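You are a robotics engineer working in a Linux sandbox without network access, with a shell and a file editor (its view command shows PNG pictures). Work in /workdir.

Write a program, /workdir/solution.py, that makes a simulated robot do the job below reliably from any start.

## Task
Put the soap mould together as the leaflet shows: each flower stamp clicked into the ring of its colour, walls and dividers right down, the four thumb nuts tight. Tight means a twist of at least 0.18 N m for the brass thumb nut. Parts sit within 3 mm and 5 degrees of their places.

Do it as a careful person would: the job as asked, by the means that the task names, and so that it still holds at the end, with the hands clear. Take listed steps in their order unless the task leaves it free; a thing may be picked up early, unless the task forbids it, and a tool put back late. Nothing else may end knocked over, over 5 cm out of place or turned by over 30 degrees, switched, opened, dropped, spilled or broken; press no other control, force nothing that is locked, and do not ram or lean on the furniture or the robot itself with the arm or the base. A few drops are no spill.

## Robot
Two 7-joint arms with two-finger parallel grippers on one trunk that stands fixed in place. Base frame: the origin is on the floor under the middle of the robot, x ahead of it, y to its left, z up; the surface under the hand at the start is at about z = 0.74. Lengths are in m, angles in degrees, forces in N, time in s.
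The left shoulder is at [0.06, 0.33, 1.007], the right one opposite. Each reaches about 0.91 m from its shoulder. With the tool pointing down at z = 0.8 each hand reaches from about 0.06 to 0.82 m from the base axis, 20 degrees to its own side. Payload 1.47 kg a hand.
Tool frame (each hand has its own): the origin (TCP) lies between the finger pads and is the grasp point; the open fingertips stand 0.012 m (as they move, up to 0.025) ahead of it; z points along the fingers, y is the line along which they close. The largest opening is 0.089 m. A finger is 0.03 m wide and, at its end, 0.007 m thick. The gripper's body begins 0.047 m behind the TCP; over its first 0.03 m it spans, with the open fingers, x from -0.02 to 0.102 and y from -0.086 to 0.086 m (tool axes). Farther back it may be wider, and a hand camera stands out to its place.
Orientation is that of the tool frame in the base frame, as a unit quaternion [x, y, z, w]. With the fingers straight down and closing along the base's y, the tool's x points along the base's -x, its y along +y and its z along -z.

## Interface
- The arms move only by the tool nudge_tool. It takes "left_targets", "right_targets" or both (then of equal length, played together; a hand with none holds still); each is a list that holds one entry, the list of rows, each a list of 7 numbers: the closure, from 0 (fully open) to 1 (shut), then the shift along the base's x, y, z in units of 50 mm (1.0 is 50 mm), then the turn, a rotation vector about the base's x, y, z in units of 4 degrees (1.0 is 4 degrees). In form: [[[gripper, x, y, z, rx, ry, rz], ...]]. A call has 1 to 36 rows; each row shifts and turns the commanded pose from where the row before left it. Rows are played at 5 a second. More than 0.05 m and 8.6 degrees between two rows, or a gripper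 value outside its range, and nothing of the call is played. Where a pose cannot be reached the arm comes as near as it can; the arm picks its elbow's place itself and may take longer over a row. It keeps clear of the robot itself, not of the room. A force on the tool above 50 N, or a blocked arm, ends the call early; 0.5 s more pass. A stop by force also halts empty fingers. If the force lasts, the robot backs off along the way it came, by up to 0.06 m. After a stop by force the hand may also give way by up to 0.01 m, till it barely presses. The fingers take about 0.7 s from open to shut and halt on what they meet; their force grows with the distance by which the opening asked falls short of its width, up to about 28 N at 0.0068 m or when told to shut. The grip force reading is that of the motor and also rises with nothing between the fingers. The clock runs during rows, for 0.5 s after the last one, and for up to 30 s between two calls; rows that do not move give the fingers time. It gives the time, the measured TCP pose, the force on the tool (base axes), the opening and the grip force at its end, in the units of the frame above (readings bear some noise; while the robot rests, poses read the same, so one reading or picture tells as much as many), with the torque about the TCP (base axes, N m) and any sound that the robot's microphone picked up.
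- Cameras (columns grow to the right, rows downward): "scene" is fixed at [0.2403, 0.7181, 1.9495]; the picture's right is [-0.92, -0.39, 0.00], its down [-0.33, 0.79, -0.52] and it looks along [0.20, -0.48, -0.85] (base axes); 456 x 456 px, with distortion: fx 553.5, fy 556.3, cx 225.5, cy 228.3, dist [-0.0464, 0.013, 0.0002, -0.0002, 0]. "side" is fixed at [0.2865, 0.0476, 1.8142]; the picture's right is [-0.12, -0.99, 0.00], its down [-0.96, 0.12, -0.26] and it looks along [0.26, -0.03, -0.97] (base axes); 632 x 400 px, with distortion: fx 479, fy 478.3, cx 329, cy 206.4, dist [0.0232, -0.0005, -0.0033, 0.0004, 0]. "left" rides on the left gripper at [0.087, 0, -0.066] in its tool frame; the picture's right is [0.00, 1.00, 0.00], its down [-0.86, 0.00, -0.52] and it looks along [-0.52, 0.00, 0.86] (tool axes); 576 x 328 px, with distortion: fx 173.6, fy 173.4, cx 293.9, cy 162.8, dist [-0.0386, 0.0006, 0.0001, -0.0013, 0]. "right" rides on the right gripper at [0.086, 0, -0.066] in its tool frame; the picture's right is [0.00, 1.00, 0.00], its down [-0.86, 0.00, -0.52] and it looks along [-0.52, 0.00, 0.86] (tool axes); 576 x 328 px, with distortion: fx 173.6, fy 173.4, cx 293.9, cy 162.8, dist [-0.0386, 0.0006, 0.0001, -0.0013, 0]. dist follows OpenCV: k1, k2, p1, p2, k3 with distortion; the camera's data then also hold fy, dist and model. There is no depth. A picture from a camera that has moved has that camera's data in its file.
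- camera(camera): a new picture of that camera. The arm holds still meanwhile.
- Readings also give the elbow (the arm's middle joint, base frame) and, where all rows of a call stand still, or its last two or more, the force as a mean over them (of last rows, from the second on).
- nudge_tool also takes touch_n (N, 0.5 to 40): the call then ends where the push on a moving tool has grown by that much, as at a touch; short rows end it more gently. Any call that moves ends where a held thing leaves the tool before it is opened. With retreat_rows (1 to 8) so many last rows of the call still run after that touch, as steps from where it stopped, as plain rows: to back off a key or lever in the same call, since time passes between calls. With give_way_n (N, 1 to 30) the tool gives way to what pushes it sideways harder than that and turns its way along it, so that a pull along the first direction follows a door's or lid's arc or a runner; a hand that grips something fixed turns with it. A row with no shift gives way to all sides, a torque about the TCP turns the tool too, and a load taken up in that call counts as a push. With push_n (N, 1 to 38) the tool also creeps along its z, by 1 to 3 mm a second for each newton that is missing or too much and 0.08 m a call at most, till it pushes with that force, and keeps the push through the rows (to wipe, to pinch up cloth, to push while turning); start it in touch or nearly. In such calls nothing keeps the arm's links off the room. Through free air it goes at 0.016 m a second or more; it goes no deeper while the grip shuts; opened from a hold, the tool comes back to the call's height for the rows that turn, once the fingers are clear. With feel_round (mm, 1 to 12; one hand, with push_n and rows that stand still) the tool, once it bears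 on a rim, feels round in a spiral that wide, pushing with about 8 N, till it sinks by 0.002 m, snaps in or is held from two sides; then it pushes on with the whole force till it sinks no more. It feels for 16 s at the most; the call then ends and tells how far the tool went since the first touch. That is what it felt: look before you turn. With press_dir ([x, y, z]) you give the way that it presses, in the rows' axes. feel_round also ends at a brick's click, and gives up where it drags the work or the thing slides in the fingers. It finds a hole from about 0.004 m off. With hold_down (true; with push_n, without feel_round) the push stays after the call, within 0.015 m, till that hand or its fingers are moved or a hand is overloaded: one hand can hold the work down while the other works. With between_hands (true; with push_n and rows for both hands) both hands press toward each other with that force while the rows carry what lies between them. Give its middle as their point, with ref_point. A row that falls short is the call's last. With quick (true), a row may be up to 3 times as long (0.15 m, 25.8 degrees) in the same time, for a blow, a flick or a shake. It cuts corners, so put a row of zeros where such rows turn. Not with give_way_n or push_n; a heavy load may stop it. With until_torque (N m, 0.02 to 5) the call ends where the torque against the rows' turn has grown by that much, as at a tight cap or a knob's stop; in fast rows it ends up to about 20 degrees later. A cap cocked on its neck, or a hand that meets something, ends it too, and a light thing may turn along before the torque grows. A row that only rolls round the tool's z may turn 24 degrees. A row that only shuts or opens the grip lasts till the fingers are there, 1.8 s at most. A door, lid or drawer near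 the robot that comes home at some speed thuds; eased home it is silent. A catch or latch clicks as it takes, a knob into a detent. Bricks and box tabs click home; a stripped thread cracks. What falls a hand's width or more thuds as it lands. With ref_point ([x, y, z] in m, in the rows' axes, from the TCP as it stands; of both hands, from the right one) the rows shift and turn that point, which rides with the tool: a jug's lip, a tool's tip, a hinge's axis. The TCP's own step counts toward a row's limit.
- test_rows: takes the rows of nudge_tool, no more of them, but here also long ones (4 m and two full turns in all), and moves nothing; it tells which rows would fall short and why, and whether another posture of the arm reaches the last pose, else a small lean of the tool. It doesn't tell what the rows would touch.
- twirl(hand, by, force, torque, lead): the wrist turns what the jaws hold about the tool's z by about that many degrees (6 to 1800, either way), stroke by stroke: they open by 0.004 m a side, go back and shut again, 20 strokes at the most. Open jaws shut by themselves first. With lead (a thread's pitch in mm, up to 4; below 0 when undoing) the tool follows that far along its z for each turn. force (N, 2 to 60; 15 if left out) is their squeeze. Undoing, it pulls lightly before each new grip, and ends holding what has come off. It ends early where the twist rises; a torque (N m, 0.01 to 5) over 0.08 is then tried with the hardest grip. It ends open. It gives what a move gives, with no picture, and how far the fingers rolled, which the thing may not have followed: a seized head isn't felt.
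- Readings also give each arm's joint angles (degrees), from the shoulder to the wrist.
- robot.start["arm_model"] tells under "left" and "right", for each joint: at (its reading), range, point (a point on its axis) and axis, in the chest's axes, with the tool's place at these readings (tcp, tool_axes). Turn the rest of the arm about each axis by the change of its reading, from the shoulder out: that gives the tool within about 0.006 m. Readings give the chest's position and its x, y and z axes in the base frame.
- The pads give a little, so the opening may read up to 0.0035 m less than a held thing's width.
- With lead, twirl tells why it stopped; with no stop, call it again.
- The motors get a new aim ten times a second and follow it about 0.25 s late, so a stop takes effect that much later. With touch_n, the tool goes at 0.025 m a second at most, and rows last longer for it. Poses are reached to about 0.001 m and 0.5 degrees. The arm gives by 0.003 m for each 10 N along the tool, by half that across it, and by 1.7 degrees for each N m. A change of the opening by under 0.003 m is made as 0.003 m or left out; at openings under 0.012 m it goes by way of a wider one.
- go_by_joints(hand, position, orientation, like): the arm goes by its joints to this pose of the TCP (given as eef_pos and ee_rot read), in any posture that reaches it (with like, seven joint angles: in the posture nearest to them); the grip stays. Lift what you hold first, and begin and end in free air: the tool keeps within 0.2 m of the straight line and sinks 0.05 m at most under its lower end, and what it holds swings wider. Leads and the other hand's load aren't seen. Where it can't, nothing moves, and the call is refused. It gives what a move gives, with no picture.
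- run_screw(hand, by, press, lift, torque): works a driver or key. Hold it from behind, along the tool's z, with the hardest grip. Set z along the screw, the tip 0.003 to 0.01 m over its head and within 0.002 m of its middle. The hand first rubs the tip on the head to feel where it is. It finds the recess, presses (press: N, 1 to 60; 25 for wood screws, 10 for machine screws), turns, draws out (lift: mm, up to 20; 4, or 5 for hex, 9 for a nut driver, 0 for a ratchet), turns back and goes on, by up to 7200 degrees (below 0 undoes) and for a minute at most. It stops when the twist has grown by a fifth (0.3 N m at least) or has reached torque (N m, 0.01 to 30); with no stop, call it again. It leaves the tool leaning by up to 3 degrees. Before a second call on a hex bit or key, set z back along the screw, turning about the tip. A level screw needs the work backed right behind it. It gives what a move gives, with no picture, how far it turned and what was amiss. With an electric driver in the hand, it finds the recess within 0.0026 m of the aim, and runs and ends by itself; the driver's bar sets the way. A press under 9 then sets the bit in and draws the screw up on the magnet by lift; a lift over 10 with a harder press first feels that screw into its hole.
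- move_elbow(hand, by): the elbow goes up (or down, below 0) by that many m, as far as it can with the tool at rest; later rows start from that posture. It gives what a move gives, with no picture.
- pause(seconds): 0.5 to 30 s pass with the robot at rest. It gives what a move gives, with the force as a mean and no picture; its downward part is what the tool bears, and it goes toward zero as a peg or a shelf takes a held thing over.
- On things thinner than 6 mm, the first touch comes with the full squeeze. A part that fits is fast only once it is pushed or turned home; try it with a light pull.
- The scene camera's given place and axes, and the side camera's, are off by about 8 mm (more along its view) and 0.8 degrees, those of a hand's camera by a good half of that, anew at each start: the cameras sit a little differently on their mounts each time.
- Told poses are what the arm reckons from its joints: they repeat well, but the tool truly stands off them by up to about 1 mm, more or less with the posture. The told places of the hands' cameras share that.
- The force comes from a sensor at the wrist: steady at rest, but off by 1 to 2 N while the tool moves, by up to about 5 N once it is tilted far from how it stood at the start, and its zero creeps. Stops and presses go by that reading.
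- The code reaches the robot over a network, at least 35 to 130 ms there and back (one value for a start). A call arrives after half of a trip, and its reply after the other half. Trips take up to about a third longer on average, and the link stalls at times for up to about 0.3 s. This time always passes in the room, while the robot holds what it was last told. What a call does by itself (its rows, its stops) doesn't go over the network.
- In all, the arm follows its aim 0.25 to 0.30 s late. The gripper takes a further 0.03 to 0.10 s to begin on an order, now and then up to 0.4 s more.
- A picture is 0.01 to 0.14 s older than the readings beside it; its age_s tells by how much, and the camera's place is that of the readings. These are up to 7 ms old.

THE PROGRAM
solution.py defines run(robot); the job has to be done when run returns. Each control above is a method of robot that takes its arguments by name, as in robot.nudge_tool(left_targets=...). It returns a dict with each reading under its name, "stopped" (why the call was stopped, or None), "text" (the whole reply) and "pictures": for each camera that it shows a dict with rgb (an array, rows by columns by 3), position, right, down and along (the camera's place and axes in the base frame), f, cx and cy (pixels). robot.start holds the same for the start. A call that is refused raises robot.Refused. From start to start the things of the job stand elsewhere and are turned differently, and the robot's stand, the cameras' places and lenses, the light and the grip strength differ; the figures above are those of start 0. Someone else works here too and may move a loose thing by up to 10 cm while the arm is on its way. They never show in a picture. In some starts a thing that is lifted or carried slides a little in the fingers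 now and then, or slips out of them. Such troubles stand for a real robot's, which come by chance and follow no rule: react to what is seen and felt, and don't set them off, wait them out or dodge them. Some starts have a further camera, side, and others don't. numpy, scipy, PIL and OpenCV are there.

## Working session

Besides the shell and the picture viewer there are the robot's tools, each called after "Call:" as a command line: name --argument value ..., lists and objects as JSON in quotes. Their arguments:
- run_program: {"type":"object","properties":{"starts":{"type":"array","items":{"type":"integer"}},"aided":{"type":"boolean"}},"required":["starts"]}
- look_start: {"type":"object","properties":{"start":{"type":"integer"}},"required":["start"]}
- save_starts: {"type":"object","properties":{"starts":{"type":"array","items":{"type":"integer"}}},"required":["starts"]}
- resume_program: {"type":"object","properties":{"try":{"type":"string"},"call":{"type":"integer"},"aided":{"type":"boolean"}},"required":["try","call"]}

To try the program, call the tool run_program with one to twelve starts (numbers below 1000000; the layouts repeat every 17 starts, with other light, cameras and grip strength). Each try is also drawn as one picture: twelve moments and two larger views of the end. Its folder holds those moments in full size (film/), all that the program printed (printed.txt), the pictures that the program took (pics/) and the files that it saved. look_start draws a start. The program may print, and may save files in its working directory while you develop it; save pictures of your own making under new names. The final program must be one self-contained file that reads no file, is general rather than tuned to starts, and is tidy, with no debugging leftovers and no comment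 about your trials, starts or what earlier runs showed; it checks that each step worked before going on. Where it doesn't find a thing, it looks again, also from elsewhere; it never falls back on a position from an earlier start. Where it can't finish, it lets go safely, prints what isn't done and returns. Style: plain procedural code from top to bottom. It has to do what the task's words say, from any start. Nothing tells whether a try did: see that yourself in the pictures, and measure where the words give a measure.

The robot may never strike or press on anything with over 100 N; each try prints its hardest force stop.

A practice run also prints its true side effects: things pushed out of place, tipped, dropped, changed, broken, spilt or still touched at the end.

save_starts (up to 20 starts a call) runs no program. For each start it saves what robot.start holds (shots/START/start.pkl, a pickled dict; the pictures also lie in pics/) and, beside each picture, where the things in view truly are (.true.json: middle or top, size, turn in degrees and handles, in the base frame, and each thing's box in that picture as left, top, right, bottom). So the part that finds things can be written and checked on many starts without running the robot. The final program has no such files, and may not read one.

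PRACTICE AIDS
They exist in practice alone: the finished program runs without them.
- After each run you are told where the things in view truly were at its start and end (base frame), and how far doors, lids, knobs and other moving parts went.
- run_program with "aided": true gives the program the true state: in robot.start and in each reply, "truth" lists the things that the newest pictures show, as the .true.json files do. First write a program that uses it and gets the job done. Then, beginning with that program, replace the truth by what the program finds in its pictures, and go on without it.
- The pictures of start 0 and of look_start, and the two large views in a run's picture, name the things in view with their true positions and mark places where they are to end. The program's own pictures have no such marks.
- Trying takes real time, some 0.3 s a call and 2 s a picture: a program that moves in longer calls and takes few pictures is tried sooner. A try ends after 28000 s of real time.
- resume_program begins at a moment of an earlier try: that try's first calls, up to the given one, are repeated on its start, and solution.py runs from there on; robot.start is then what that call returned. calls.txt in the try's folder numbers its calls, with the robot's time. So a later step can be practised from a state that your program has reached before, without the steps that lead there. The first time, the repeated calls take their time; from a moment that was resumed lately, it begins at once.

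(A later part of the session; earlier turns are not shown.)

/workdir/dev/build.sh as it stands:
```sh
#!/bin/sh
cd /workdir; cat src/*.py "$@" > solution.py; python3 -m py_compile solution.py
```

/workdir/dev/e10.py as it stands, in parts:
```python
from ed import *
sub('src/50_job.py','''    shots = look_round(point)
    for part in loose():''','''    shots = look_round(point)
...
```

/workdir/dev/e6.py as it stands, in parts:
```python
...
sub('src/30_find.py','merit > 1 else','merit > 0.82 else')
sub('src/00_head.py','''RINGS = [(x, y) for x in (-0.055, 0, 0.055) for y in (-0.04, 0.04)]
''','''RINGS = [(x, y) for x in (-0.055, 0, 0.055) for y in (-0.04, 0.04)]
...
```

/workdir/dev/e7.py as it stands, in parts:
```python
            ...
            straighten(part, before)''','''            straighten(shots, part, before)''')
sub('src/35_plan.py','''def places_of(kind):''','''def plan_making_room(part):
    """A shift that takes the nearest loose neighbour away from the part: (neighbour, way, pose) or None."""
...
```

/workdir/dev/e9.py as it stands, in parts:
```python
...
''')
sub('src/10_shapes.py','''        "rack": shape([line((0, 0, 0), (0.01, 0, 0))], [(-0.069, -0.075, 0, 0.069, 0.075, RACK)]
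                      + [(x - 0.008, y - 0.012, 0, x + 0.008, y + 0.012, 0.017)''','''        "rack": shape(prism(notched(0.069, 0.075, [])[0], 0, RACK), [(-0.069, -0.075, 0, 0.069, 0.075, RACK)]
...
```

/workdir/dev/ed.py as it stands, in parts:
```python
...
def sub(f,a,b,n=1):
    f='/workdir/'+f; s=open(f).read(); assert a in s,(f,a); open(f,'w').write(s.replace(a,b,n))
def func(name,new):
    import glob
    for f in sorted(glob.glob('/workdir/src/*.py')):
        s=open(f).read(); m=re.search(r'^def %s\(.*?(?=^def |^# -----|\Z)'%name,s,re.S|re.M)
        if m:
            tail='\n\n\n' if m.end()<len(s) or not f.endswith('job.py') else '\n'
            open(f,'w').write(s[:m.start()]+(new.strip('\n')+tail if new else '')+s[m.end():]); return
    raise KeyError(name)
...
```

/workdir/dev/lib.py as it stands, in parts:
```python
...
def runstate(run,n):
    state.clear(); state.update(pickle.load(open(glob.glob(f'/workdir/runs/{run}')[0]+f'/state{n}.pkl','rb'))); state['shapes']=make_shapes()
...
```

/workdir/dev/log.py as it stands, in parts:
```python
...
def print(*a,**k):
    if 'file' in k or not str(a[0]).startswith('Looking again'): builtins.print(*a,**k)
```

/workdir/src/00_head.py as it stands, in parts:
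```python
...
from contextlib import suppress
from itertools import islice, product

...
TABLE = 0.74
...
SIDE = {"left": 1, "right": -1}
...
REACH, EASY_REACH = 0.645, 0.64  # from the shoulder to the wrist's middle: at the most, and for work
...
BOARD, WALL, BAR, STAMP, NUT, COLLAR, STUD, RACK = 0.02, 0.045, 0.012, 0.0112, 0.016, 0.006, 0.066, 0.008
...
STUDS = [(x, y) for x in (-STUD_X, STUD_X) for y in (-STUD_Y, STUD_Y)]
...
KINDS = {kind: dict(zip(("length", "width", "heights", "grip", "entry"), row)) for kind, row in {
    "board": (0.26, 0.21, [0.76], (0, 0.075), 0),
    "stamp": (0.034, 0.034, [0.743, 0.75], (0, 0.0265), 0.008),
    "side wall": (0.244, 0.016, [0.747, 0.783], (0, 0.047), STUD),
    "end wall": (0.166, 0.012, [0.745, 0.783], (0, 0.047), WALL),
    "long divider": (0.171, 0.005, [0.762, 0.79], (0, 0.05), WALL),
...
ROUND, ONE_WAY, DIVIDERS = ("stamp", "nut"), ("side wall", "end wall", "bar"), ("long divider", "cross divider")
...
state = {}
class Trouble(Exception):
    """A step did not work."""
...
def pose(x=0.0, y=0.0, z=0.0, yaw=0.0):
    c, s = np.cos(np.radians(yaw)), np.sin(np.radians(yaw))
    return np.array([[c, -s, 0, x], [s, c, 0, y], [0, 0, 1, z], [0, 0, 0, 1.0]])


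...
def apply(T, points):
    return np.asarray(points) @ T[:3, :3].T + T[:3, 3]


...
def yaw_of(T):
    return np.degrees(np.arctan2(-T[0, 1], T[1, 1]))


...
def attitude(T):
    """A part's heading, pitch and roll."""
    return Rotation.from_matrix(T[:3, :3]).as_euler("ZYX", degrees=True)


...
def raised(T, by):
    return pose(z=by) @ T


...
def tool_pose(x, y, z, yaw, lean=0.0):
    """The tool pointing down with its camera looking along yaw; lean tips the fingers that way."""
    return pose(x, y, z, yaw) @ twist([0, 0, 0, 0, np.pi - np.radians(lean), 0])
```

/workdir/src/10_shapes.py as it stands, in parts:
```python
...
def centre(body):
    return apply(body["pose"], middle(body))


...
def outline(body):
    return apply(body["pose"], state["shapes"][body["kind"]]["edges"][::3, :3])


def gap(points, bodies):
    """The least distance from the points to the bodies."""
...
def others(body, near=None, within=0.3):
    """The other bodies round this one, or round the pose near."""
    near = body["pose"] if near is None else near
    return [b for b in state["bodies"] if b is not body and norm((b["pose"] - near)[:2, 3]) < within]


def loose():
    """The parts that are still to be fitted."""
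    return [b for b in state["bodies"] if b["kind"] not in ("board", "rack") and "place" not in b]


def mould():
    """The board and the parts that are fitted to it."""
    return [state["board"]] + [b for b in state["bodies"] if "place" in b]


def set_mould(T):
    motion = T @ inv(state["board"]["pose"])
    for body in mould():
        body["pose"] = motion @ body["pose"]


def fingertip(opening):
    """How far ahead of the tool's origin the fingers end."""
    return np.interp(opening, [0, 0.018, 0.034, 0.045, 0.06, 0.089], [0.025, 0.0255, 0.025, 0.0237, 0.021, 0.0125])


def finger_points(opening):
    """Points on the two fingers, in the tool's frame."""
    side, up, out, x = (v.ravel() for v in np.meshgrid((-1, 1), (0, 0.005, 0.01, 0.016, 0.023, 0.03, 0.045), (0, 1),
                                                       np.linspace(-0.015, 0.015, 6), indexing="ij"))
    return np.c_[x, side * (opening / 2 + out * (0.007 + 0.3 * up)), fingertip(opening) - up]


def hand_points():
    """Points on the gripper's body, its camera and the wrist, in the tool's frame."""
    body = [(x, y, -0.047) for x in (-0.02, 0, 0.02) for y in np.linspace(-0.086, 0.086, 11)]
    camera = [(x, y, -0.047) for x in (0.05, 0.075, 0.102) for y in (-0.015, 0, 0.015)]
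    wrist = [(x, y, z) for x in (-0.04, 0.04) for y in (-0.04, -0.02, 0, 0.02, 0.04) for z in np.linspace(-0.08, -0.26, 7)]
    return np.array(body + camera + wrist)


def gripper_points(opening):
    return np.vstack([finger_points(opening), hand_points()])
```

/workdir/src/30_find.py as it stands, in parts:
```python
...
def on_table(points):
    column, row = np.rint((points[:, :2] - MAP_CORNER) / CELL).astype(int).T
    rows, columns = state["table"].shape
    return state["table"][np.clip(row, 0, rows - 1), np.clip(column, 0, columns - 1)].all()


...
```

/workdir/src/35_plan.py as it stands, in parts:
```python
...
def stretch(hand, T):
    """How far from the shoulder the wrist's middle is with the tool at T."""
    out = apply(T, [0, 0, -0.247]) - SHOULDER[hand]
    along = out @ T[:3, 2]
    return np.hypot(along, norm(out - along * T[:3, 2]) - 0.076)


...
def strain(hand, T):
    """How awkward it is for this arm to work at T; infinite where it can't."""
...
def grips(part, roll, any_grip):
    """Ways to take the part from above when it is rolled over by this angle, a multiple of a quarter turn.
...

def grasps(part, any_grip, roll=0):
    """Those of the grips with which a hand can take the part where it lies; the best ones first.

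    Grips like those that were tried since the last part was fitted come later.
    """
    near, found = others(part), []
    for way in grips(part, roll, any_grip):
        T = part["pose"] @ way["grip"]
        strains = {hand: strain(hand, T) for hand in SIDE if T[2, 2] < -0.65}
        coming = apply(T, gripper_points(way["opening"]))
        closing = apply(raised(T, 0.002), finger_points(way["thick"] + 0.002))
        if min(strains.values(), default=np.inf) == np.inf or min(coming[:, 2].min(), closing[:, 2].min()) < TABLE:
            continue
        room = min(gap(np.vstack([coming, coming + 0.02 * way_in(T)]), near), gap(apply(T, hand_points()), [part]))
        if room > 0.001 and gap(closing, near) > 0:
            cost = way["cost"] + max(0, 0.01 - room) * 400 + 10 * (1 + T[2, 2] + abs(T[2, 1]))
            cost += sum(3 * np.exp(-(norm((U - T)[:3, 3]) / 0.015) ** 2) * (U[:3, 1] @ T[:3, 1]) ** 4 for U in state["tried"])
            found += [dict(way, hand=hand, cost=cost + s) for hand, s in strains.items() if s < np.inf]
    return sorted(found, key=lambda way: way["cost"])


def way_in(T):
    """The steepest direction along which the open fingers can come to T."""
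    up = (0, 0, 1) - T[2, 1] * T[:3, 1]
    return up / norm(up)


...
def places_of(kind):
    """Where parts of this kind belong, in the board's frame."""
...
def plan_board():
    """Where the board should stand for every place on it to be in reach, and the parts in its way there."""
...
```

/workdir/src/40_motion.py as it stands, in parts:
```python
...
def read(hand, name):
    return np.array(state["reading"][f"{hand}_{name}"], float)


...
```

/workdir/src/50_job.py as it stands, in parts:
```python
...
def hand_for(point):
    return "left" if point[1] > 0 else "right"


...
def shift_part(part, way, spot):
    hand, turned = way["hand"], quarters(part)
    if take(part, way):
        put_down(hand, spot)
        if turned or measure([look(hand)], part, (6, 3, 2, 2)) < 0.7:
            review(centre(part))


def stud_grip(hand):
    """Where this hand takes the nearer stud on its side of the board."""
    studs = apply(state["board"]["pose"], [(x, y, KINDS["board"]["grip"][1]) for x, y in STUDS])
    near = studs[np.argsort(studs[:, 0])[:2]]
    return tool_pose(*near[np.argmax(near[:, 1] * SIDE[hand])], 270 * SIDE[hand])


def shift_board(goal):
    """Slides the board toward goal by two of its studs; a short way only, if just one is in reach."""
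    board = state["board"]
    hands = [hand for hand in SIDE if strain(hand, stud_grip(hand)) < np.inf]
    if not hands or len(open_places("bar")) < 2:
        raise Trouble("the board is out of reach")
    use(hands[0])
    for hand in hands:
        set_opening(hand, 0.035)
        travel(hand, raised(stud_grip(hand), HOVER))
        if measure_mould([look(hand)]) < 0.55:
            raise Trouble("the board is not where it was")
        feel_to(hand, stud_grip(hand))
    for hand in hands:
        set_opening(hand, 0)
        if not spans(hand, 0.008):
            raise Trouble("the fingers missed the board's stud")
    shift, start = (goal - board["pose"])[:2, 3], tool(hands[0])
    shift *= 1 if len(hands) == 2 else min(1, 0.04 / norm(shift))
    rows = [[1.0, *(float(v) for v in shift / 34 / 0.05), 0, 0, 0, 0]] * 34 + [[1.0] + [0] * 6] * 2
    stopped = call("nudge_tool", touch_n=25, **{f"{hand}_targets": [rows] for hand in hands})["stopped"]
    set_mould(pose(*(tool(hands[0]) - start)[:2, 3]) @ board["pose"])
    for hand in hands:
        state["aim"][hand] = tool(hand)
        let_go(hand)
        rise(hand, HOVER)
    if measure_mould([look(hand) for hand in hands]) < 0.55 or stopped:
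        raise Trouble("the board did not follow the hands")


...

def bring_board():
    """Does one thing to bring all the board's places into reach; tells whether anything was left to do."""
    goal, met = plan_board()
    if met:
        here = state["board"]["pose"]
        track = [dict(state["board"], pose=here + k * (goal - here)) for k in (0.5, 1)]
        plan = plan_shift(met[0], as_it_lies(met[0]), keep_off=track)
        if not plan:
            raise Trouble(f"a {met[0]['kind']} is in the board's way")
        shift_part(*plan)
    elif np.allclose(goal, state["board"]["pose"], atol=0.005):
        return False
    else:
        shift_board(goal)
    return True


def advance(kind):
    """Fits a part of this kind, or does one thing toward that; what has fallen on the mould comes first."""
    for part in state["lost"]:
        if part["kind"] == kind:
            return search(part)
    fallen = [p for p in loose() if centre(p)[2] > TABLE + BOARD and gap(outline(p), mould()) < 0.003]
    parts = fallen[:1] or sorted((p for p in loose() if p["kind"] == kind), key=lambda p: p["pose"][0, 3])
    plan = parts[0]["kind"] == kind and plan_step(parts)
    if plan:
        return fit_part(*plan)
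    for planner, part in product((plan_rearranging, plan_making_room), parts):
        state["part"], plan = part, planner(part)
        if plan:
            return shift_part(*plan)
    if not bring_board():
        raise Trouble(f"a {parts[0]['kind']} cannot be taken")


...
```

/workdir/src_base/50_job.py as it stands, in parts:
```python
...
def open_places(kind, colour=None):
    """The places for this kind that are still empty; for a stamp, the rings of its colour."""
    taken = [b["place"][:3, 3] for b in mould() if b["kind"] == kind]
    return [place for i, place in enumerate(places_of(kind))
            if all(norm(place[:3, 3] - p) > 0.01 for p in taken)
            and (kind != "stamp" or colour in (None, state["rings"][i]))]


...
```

View /workdir/dev/v.png

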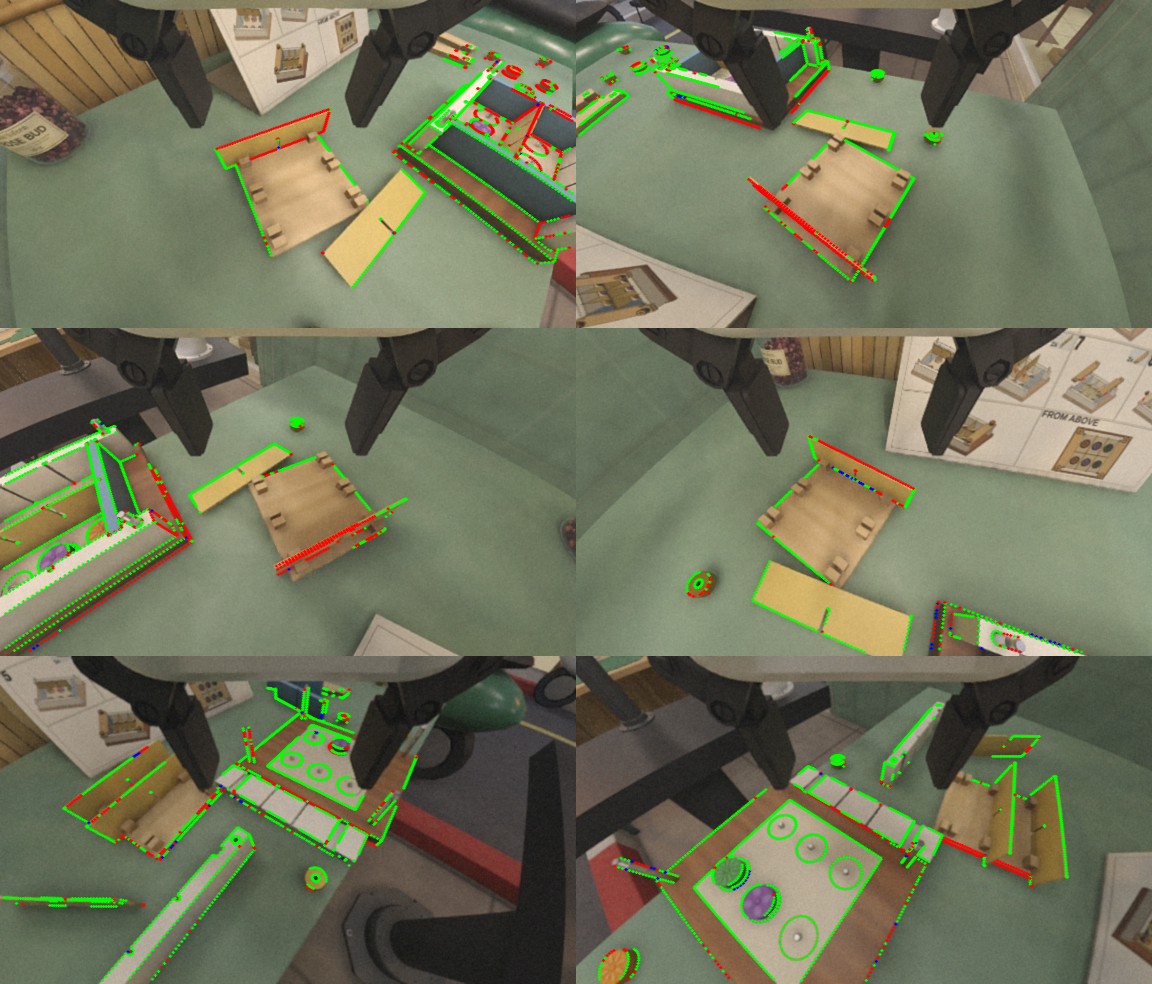

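```bash
cd /workdir/dev; cat ed.py; cp -r ../src ../src_027; cat > e1.py <<'E'
from ed import *
func('hand_points','''def hand_points():
    """Points on the gripper's body, its camera and the wrist, in the tool's frame."""
    body = [(x, y, -0.047) for x in np.arange(-0.0275, 0.105, 0.0068) for y in np.linspace(-0.086, 0.086, 25)
            if abs(x) < (0.03 if abs(y) < 0.045 else 0.02) or x > 0 and abs(y) < 0.016]
    wrist = product((-0.04, 0.04), np.linspace(-0.04, 0.04, 5), np.linspace(-0.08, -0.26, 7))
    return np.array(body + list(wrist))
''')
func('gripper_points','''def gripper_points(opening):
    """Points on the fingers, the links that carry them and the hand."""
    side, up, out, x = np.array(list(product((-1, 1), (0, 0.25, 0.5, 0.75), np.linspace(0, 1, 7), (-2, -1, 0, 1, 2)))).T
    links = np.c_[0.007 * x, side * ((1 - up) * (opening / 2 + 0.02 * out) + up * (0.02 + 0.066 * out)),
                  (1 - up) * (fingertip(opening) - 0.043) - up * 0.047]
    return np.vstack([finger_points(opening), links, hand_points()])
''')
sub('10_shapes.py','def hand_points():','@cache\ndef hand_points():')
sub('10_shapes.py','def gripper_points(opening):','@cache\ndef gripper_points(opening):')
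sub('00_head.py','from itertools import','from functools import cache\nfrom itertools import')
func('grasps','''def grasps(part, any_grip, roll=0):
    """Those of the grips with which a hand can take the part where it lies; the best ones first.

    Grips like those that were tried since the last part was fitted come later, and so do those near the leaflet.
    """
    near, found = [body for body in others(part) if gap(outline(part), [body]) < 0.13], []
    for way in grips(part, roll, any_grip):
        T = part["pose"] @ way["grip"]
        strains = {hand: strain(hand, T) for hand in SIDE if T[2, 2] < -0.65}
        if min(strains.values(), default=np.inf) == np.inf:
            continue
        coming = apply(T, gripper_points(way["opening"]))
        closing = apply(raised(T, 0.002), finger_points(way["thick"] + 0.002))
        if min(coming[:, 2].min(), closing[:, 2].min() + 0.0015) < TABLE or gap(closing, near) == 0:
            continue
        body = apply(T, hand_points())
        room = min(gap(np.vstack([coming, coming + 0.02 * way_in(T)]), near), gap(body, [part]))
        tries = sum(np.exp(-(norm((U - T)[:3, 3]) / 0.015) ** 2) * (U[:3, 1] @ T[:3, 1]) ** 4 for U in state["tried"])
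        if room > min(0.001 + 0.002 * tries, 0.006):
            cost = way["cost"] + max(0, 0.01 - room) * 400 + 10 * (1 + T[2, 2] + abs(T[2, 1])) + 3 * tries
            cost += 3 * (not on_table(body[(body[:, 0] > 0.7) & (body[:, 2] < 0.87)] - (0.035, 0, 0)))
            found += [dict(way, hand=hand, cost=cost + s) for hand, s in strains.items() if s < np.inf]
    return sorted(found, key=lambda way: way["cost"])
''')
func('plan_board','''def plan_board(clear_of):
    """Where the board should stand, off the parts clear_of and with all its places in reach; the parts in its way."""
    board, options = state["board"], []
    things = [b for b in state["bodies"] if b is not board and "place" not in b]
    points = [apply(inv(board["pose"]), outline(b))[:, :2] for b in things]
    now = [(np.abs(p) - (0.13, 0.105)).max(1).min() for p in points]
    nearer = {kind: hand_for(np.mean([centre(b) for b in things if b["kind"] == kind], 0))
              for kind in {b["kind"] for b in loose()}}
    for dx, dy in np.mgrid[-20:5, -16:17].reshape(2, -1).T / 100:
        T, moved = pose(dx, dy) @ board["pose"], bool(dx or dy)
        if (moved and not on_table(apply(T, list(product((-0.095, 0.095), (-0.07, 0.07), [0]))))
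                or any(gap(outline(part), [dict(board, pose=T)]) < 0.035 for part in clear_of)):
            continue
        cost = 5 * np.hypot(dx, dy) + moved
        for kind in nearer:
            x, z = KINDS[kind]["grip"]
            for place in places_of(kind):
                G = T @ place @ tool_pose(0, 0, z + KINDS[kind]["entry"], 0)
                able = [hand for hand in SIDE if stretch(hand, G) < EASY_REACH - abs(x) - 0.004 - 0.008 * moved]
                cost += (nearer[kind] not in able) * {"nut": 0.3, "stamp": 0.5, "side wall": 5}.get(kind, 1.5)
                cost += np.inf if len(able) < 1 + (kind in DIVIDERS) else 0
        if cost < np.inf:
            way = np.linspace(0.1, 1, 10)[:, None, None] * (inv(board["pose"]) @ T)[:2, 3]
            room = [(np.abs(p - way) - (0.13, 0.105)).max(2).min() for p in points]
            met = [b for b, r, n in zip(things, room, now) if r < min(0.012, n - 0.002)]
            if not any(b["kind"] in DIVIDERS + ("rack",) or any(b is part for part in clear_of) for b in met):
                options.append((cost + sum(1 if b["kind"] in ROUND else 2 for b in met), T, met))
    if not options:
        raise Trouble("there is no spot for the board that brings all parts and places into reach")
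    return min(options, key=lambda option: option[0])[1:]
''')
sub('50_job.py','''def bring_board():
    """Does one thing to bring all the board's places into reach; tells whether anything was left to do."""
    goal, met = plan_board()''','''def bring_board(clear_of=()):
    """Does one thing to bring the board into reach and off these parts; tells whether anything was left to do."""
    goal, met = plan_board(clear_of)''')
sub('50_job.py','    if not bring_board():\n','    if not bring_board(() if fallen else parts[:1]):\n')
sub('50_job.py','''    studs = apply(state["board"]["pose"], [(x, y, KINDS["board"]["grip"][1]) for x, y in STUDS])
''','''    z = KINDS["board"]["grip"][1] + 0.009 * (len(open_places("bar")) < 2)
    studs = apply(state["board"]["pose"], [(x, y, z) for x, y in STUDS])
''')
sub('50_job.py','if not hands or len(open_places("bar")) < 2:','if not hands or len(open_places("nut")) < 4:')
E
python3 e1.py; cat > t_adv.py <<'E'
from lib import *
def P(T): return '(%.1f %.1f %.1f y%.1f)'%(*(T[:3,3]*1000),yaw_of(T))
def Q(p): return '%s %s @%s %s'%(p['kind'],p.get('colour','')[:3],np.rint(centre(p)*1000).astype(int),np.rint(attitude(p['pose'])).astype(int))
def W(w): return '%s c%.1f g%s o%.0f'%(w['hand'],w['cost'],P(w['grip']),w['opening']*1000)+(' <= '+W(w['first']) if 'first' in w else '')
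G=advance.__globals__
class Done(Exception): pass
def fp(p,w,pl): print('    FIT',Q(p),W(w)); raise Done
def sp(p,w,s): print('    SHIFT',Q(p),'->',Q(dict(p,pose=s)),W(w)); p['pose']=s
def sb(g): print('    BOARD',P(state['board']['pose']),'->',P(g)); set_mould(g)
G.update(fit_part=fp,shift_part=sp,shift_board=sb)
old={n:G[n] for n in ('loose',)}
for f in sys.argv[1:]:
    r,n=f.split('/'); runstate(r,int(n)); state['tried']=[]; p=state['part']; print(f,Q(p))
    for nme in ('plan_step','plan_rearranging','plan_making_room'): old.setdefault(nme,G[nme])
    G['plan_step']=lambda parts: old['plan_step']([p])
    G['plan_rearranging']=lambda q: q is p and old['plan_rearranging'](q)
    G['plan_making_room']=lambda q: q is p and old['plan_making_room'](q)
    old.setdefault('bb',G['bring_board']); G['bring_board']=lambda c=(): old['bb']([p] if c else ())
    try:
        for i in range(8): t=time.time(); advance(p['kind']); print('        t%.0f'%(time.time()-t),flush=True)
    except Done: pass
    except Trouble as e: print('    TROUBLE',e)
E
export OMP_NUM_THREADS=1; ls ../runs/027_start151/state* ../runs/027_start148/state* | sort -V | tr '\n' ' '; (python3 t_adv.py 027_start140/103 027_start142/797 027_start144/341 > o1.txt 2>&1 &  python3 t_adv.py 027_start151/262 027_start148/520 > o2.txt 2>&1; wait); cat o1.txt o2.txt
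```

```text
import re
def sub(f,a,b,n=1):
    f='/workdir/'+f; s=open(f).read(); assert a in s,(f,a); open(f,'w').write(s.replace(a,b,n))
def func(name,new):
    import glob
    for f in sorted(glob.glob('/workdir/src/*.py')):
        s=open(f).read(); m=re.search(r'^def %s\(.*?(?=^def |^# -----|\Z)'%name,s,re.S|re.M)
        if m:
            tail='\n\n\n' if m.end()<len(s) or not f.endswith('job.py') else '\n'
            open(f,'w').write(s[:m.start()]+(new.strip('\n')+tail if new else '')+s[m.end():]); return
    raise KeyError(name)
def show(*names):
    import glob
    s=''.join(open(f).read() for f in sorted(glob.glob('/workdir/src/*.py')))
    for name in names: print(re.search(r'^def %s\(.*?(?=^def |^# -----|\Z)'%name,s,re.S|re.M).group(0).rstrip()+'\n')
if __name__=='__main__':
    import sys; show(*sys.argv[1:])
../runs/027_start148/state44.pkl ../runs/027_start148/state62.pkl ../runs/027_start148/state104.pkl ../runs/027_start148/state137.pkl ../runs/027_start148/state174.pkl ../runs/027_start148/state206.pkl ../runs/027_start148/state244.pkl ../runs/027_start148/state288.pkl ../runs/027_start148/state331.pkl ../runs/027_start148/state335.pkl ../runs/027_start148/state370.pkl ../runs/027_start148/state407.pkl ../runs/027_start148/state445.pkl ../runs/027_start148/state482.pkl ../runs/027_start148/state520.pkl ../runs/027_start148/state557.pkl ../runs/027_start148/state594.pkl ../runs/027_start148/state631.pkl ../runs/027_start151/state45.pkl ../runs/027_start151/state63.pkl ../runs/027_start151/state105.pkl ../runs/027_start151/state139.pkl ../runs/027_start151/state170.pkl ../runs/027_start151/state200.pkl ../runs/027_start151/state230.pkl ../runs/027_start151/state262.pkl ../runs/027_start151/state292.pkl ../runs/027_start151/state323.pkl ../runs/027_start151/state353.pkl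 027_start140/103 stamp pur @[557 242 758] [-171    0   52]
Traceback (most recent call last):
  File "/workdir/dev/t_adv.py", line 20, in <module>
    for i in range(8): t=time.time(); advance(p['kind']); print('        t%.0f'%(time.time()-t),flush=True)
                                      ~~~~~~~^^^^^^^^^^^
  File "all_src", line 1685, in advance
  File "/workdir/dev/t_adv.py", line 18, in <lambda>
    old.setdefault('bb',G['bring_board']); G['bring_board']=lambda c=(): old['bb']([p] if c else ())
                                                                         ~~~~~~~~~^^^^^^^^^^^^^^^^^^
TypeError: bring_board() takes 0 positional arguments but 1 was given
027_start151/262 stamp ora @[669 144 747] [ 29   0 180]
    SHIFT stamp ora @[669 144 747] [ 29   0 180] -> stamp ora @[660 180 746] [ 29   0 180] left c0.7 g(3.5 -3.5 -15.3 y-45.0) o58
        t11
    SHIFT stamp ora @[660 180 746] [ 29   0 180] -> stamp ora @[700 280 757] [-31   0 -90] left c6.3 g(0.0 0.0 -18.9 y165.0) o58
        t6
    SHIFT stamp ora @[700 280 757] [-31   0 -90] -> stamp ora @[700 280 751] [-61   0 -20] left c11.5 g(0.0 -11.7 15.6 y-90.0) o46
        t2
    SHIFT stamp ora @[700 280 751] [-61   0 -20] -> stamp ora @[700 280 746] [-61   0   0] left c2.8 g(0.0 0.0 28.7 y-90.0) o58
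        t3
    FIT stamp ora @[700 280 746] [-61   0   0] left c0.2 g(0.0 0.0 26.5 y165.0) o58
027_start148/520 end wall blu @[ 553 -178  746] [ 14   0 -90]
    SHIFT end wall blu @[ 553 -178  746] [ 14   0 -90] -> end wall blu @[ 340 -100  762] [-76   0   0] left c25.6 g(0.0 0.0 47.0 y180.0) o36 <= right c20.6 g(75.0 -24.4 20.9 y10.0) o51
        t12
    FIT end wall blu @[ 340 -100  762] [-76   0   0] right c0.0 g(0.0 0.0 47.0 y-0.0) o36Traceback (most recent call last):
  File "/workdir/dev/e1.py", line 16, in <module>
    sub('10_shapes.py','def hand_points():','@cache\ndef hand_points():')
    ~~~^^^^^^^^^^^^^^^^^^^^^^^^^^^^^^^^^^^^^^^^^^^^^^^^^^^^^^^^^^^^^^^^^^
  File "/workdir/dev/ed.py", line 3, in sub
    f='/workdir/'+f; s=open(f).read(); assert a in s,(f,a); open(f,'w').write(s.replace(a,b,n))
                       ~~~~^^^
FileNotFoundError: [Errno 2] No such file or directory: '/workdir/10_shapes.py'
```

```bash
cd /workdir/dev; sed -i "s#f='/workdir/'+f;#f='/workdir/'+('src/' if f[0].isdigit() else '')+f;#" ed.py; cp ../src_027/* ../src/; python3 e1.py; python3 - <<'E'
import re
s=open('ed.py').read().replace("(?=^def |^# -----|\\Z)","(?=^def |^@cache|^# -----|\\Z)"); open('ed.py','w').write(s)
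E
export OMP_NUM_THREADS=1; (python3 t_adv.py 027_start140/103 027_start142/797 027_start144/341 > o1.txt 2>&1 &  python3 t_adv.py 027_start151/262 027_start148/520 > o2.txt 2>&1; wait); cat o1.txt o2.txt
```

```text
027_start140/103 stamp pur @[557 242 758] [-171    0   52]
    SHIFT end wall blu @[582 -64 763] [6 0 0] -> end wall blu @[680 -40 762] [-84   0   0] right c0.0 g(0.0 0.0 47.0 y180.0) o36
        t7
    BOARD (520.6 95.9 760.2 y98.0) -> (520.6 55.9 760.2 y98.0)
        t1
    SHIFT stamp pur @[557 242 758] [-171    0   52] -> stamp pur @[560 240 751] [-171    0  -20] left c12.2 g(-0.0 13.7 15.6 y90.0) o58
        t0
    FIT stamp pur @[560 240 751] [-171    0  -20] left c1.7 g(0.0 0.0 26.5 y-105.0) o58
027_start142/797 cross divider yel @[580 219 746] [95  0 78]
    FIT cross divider yel @[580 219 746] [95  0 78] right c13.6 g(27.0 -0.0 50.0 y180.0) o27 <= left c8.6 g(-40.0 18.2 24.1 y180.0) o69
027_start144/341 side wall whi @[538 165 749] [-173    0   90]
    SHIFT side wall whi @[480 307 763] [-83   0   0] -> side wall whi @[520 360 762] [-83   0   0] left c0.0 g(0.0 0.0 47.0 y180.0) o42
        t12
    SHIFT long divider yel @[645 276 771] [103   0   0] -> long divider yel @[640 440 762] [43  0  0] left c3.0 g(0.0 0.0 50.0 y-0.0) o27
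        t19
    SHIFT end wall blu @[ 721 -106  762] [-8  0  0] -> end wall blu @[ 700 -120  762] [52  0  0] right c0.7 g(0.0 0.0 47.0 y180.0) o36
        t7
    SHIFT nut yel @[ 600 -120  748] [0 0 0] -> nut yel @[ 600 -160  748] [0 0 0] right c0.0 g(0.0 0.0 29.0 y-105.0) o49
        t9
    BOARD (540.9 33.9 760.1 y5.9) -> (520.9 -16.1 760.1 y5.9)
        t4
    SHIFT side wall whi @[538 165 749] [-173    0   90] -> side wall whi @[560 140 762] [-173    0    0] left c11.2 g(0.0 0.0 47.0 y-0.0) o42 <= right c6.2 g(60.0 16.2 22.5 y-0.0) o69
        t7
    FIT side wall whi @[560 140 762] [-173    0    0] left c0.0 g(0.0 0.0 47.0 y-0.0) o42
027_start151/262 stamp ora @[669 144 747] [ 29   0 180]
    SHIFT stamp ora @[669 144 747] [ 29   0 180] -> stamp ora @[660 180 746] [ 29   0 180] left c0.7 g(3.5 -3.5 -15.3 y-45.0) o58
        t5
    SHIFT stamp ora @[660 180 746] [ 29   0 180] -> stamp ora @[700 280 757] [-31   0 -90] left c6.3 g(0.0 0.0 -18.9 y165.0) o58
        t5
    SHIFT stamp ora @[700 280 757] [-31   0 -90] -> stamp ora @[700 280 751] [-61   0 -20] left c11.5 g(0.0 -11.7 15.6 y-90.0) o46
        t1
    SHIFT stamp ora @[700 280 751] [-61   0 -20] -> stamp ora @[700 280 746] [-61   0   0] left c2.8 g(0.0 0.0 28.7 y-90.0) o58
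        t1
    FIT stamp ora @[700 280 746] [-61   0   0] left c0.2 g(0.0 0.0 26.5 y165.0) o58
027_start148/520 end wall blu @[ 553 -178  746] [ 14   0 -90]
    SHIFT end wall blu @[ 553 -178  746] [ 14   0 -90] -> end wall blu @[ 340 -100  762] [-76   0   0] left c25.6 g(0.0 0.0 47.0 y180.0) o36 <= right c20.6 g(75.0 -24.4 20.9 y10.0) o51
        t7
    FIT end wall blu @[ 340 -100  762] [-76   0   0] right c0.0 g(0.0 0.0 47.0 y-0.0) o36
```

```bash
cd /workdir/dev; cat > e1.py <<'E'
from ed import *
sub('35_plan.py','''    if not options:
        raise Trouble("there is no spot for the board that brings all parts and places into reach")
''','')
sub('35_plan.py','''board, options = state["board"], []
    things''','''board, options = state["board"], [(np.inf, state["board"]["pose"], [])]
    things''')
sub('50_job.py','''            return shift_part(*plan)
    if not bring_board(() if fallen else parts[:1]):''','''            return shift_part(*plan)
        if not fallen and gap(outline(part), mould()) < 0.01 and bring_board([part]):
            return
    if fallen or not bring_board(parts[:1]):''')
E
python3 e1.py; OMP_NUM_THREADS=1 python3 t_adv.py 027_start144/341; ./build.sh dev/log.py
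```

```text
027_start144/341 side wall whi @[538 165 749] [-173    0   90]
    SHIFT end wall blu @[ 721 -106  762] [-8  0  0] -> end wall blu @[ 700 -120  762] [52  0  0] right c0.7 g(0.0 0.0 47.0 y180.0) o36
        t6
    SHIFT nut yel @[ 600 -120  748] [0 0 0] -> nut yel @[ 600 -160  748] [0 0 0] right c0.0 g(0.0 0.0 29.0 y-105.0) o49
        t9
    BOARD (540.9 33.9 760.1 y5.9) -> (520.9 -16.1 760.1 y5.9)
        t4
    SHIFT side wall whi @[538 165 749] [-173    0   90] -> side wall whi @[560 140 762] [-173    0    0] right c12.0 g(20.0 -0.0 47.0 y180.0) o42 <= left c5.0 g(-40.0 16.2 22.5 y151.1) o69
        t6
    FIT side wall whi @[560 140 762] [-173    0    0] left c0.0 g(0.0 0.0 47.0 y-0.0) o42
```

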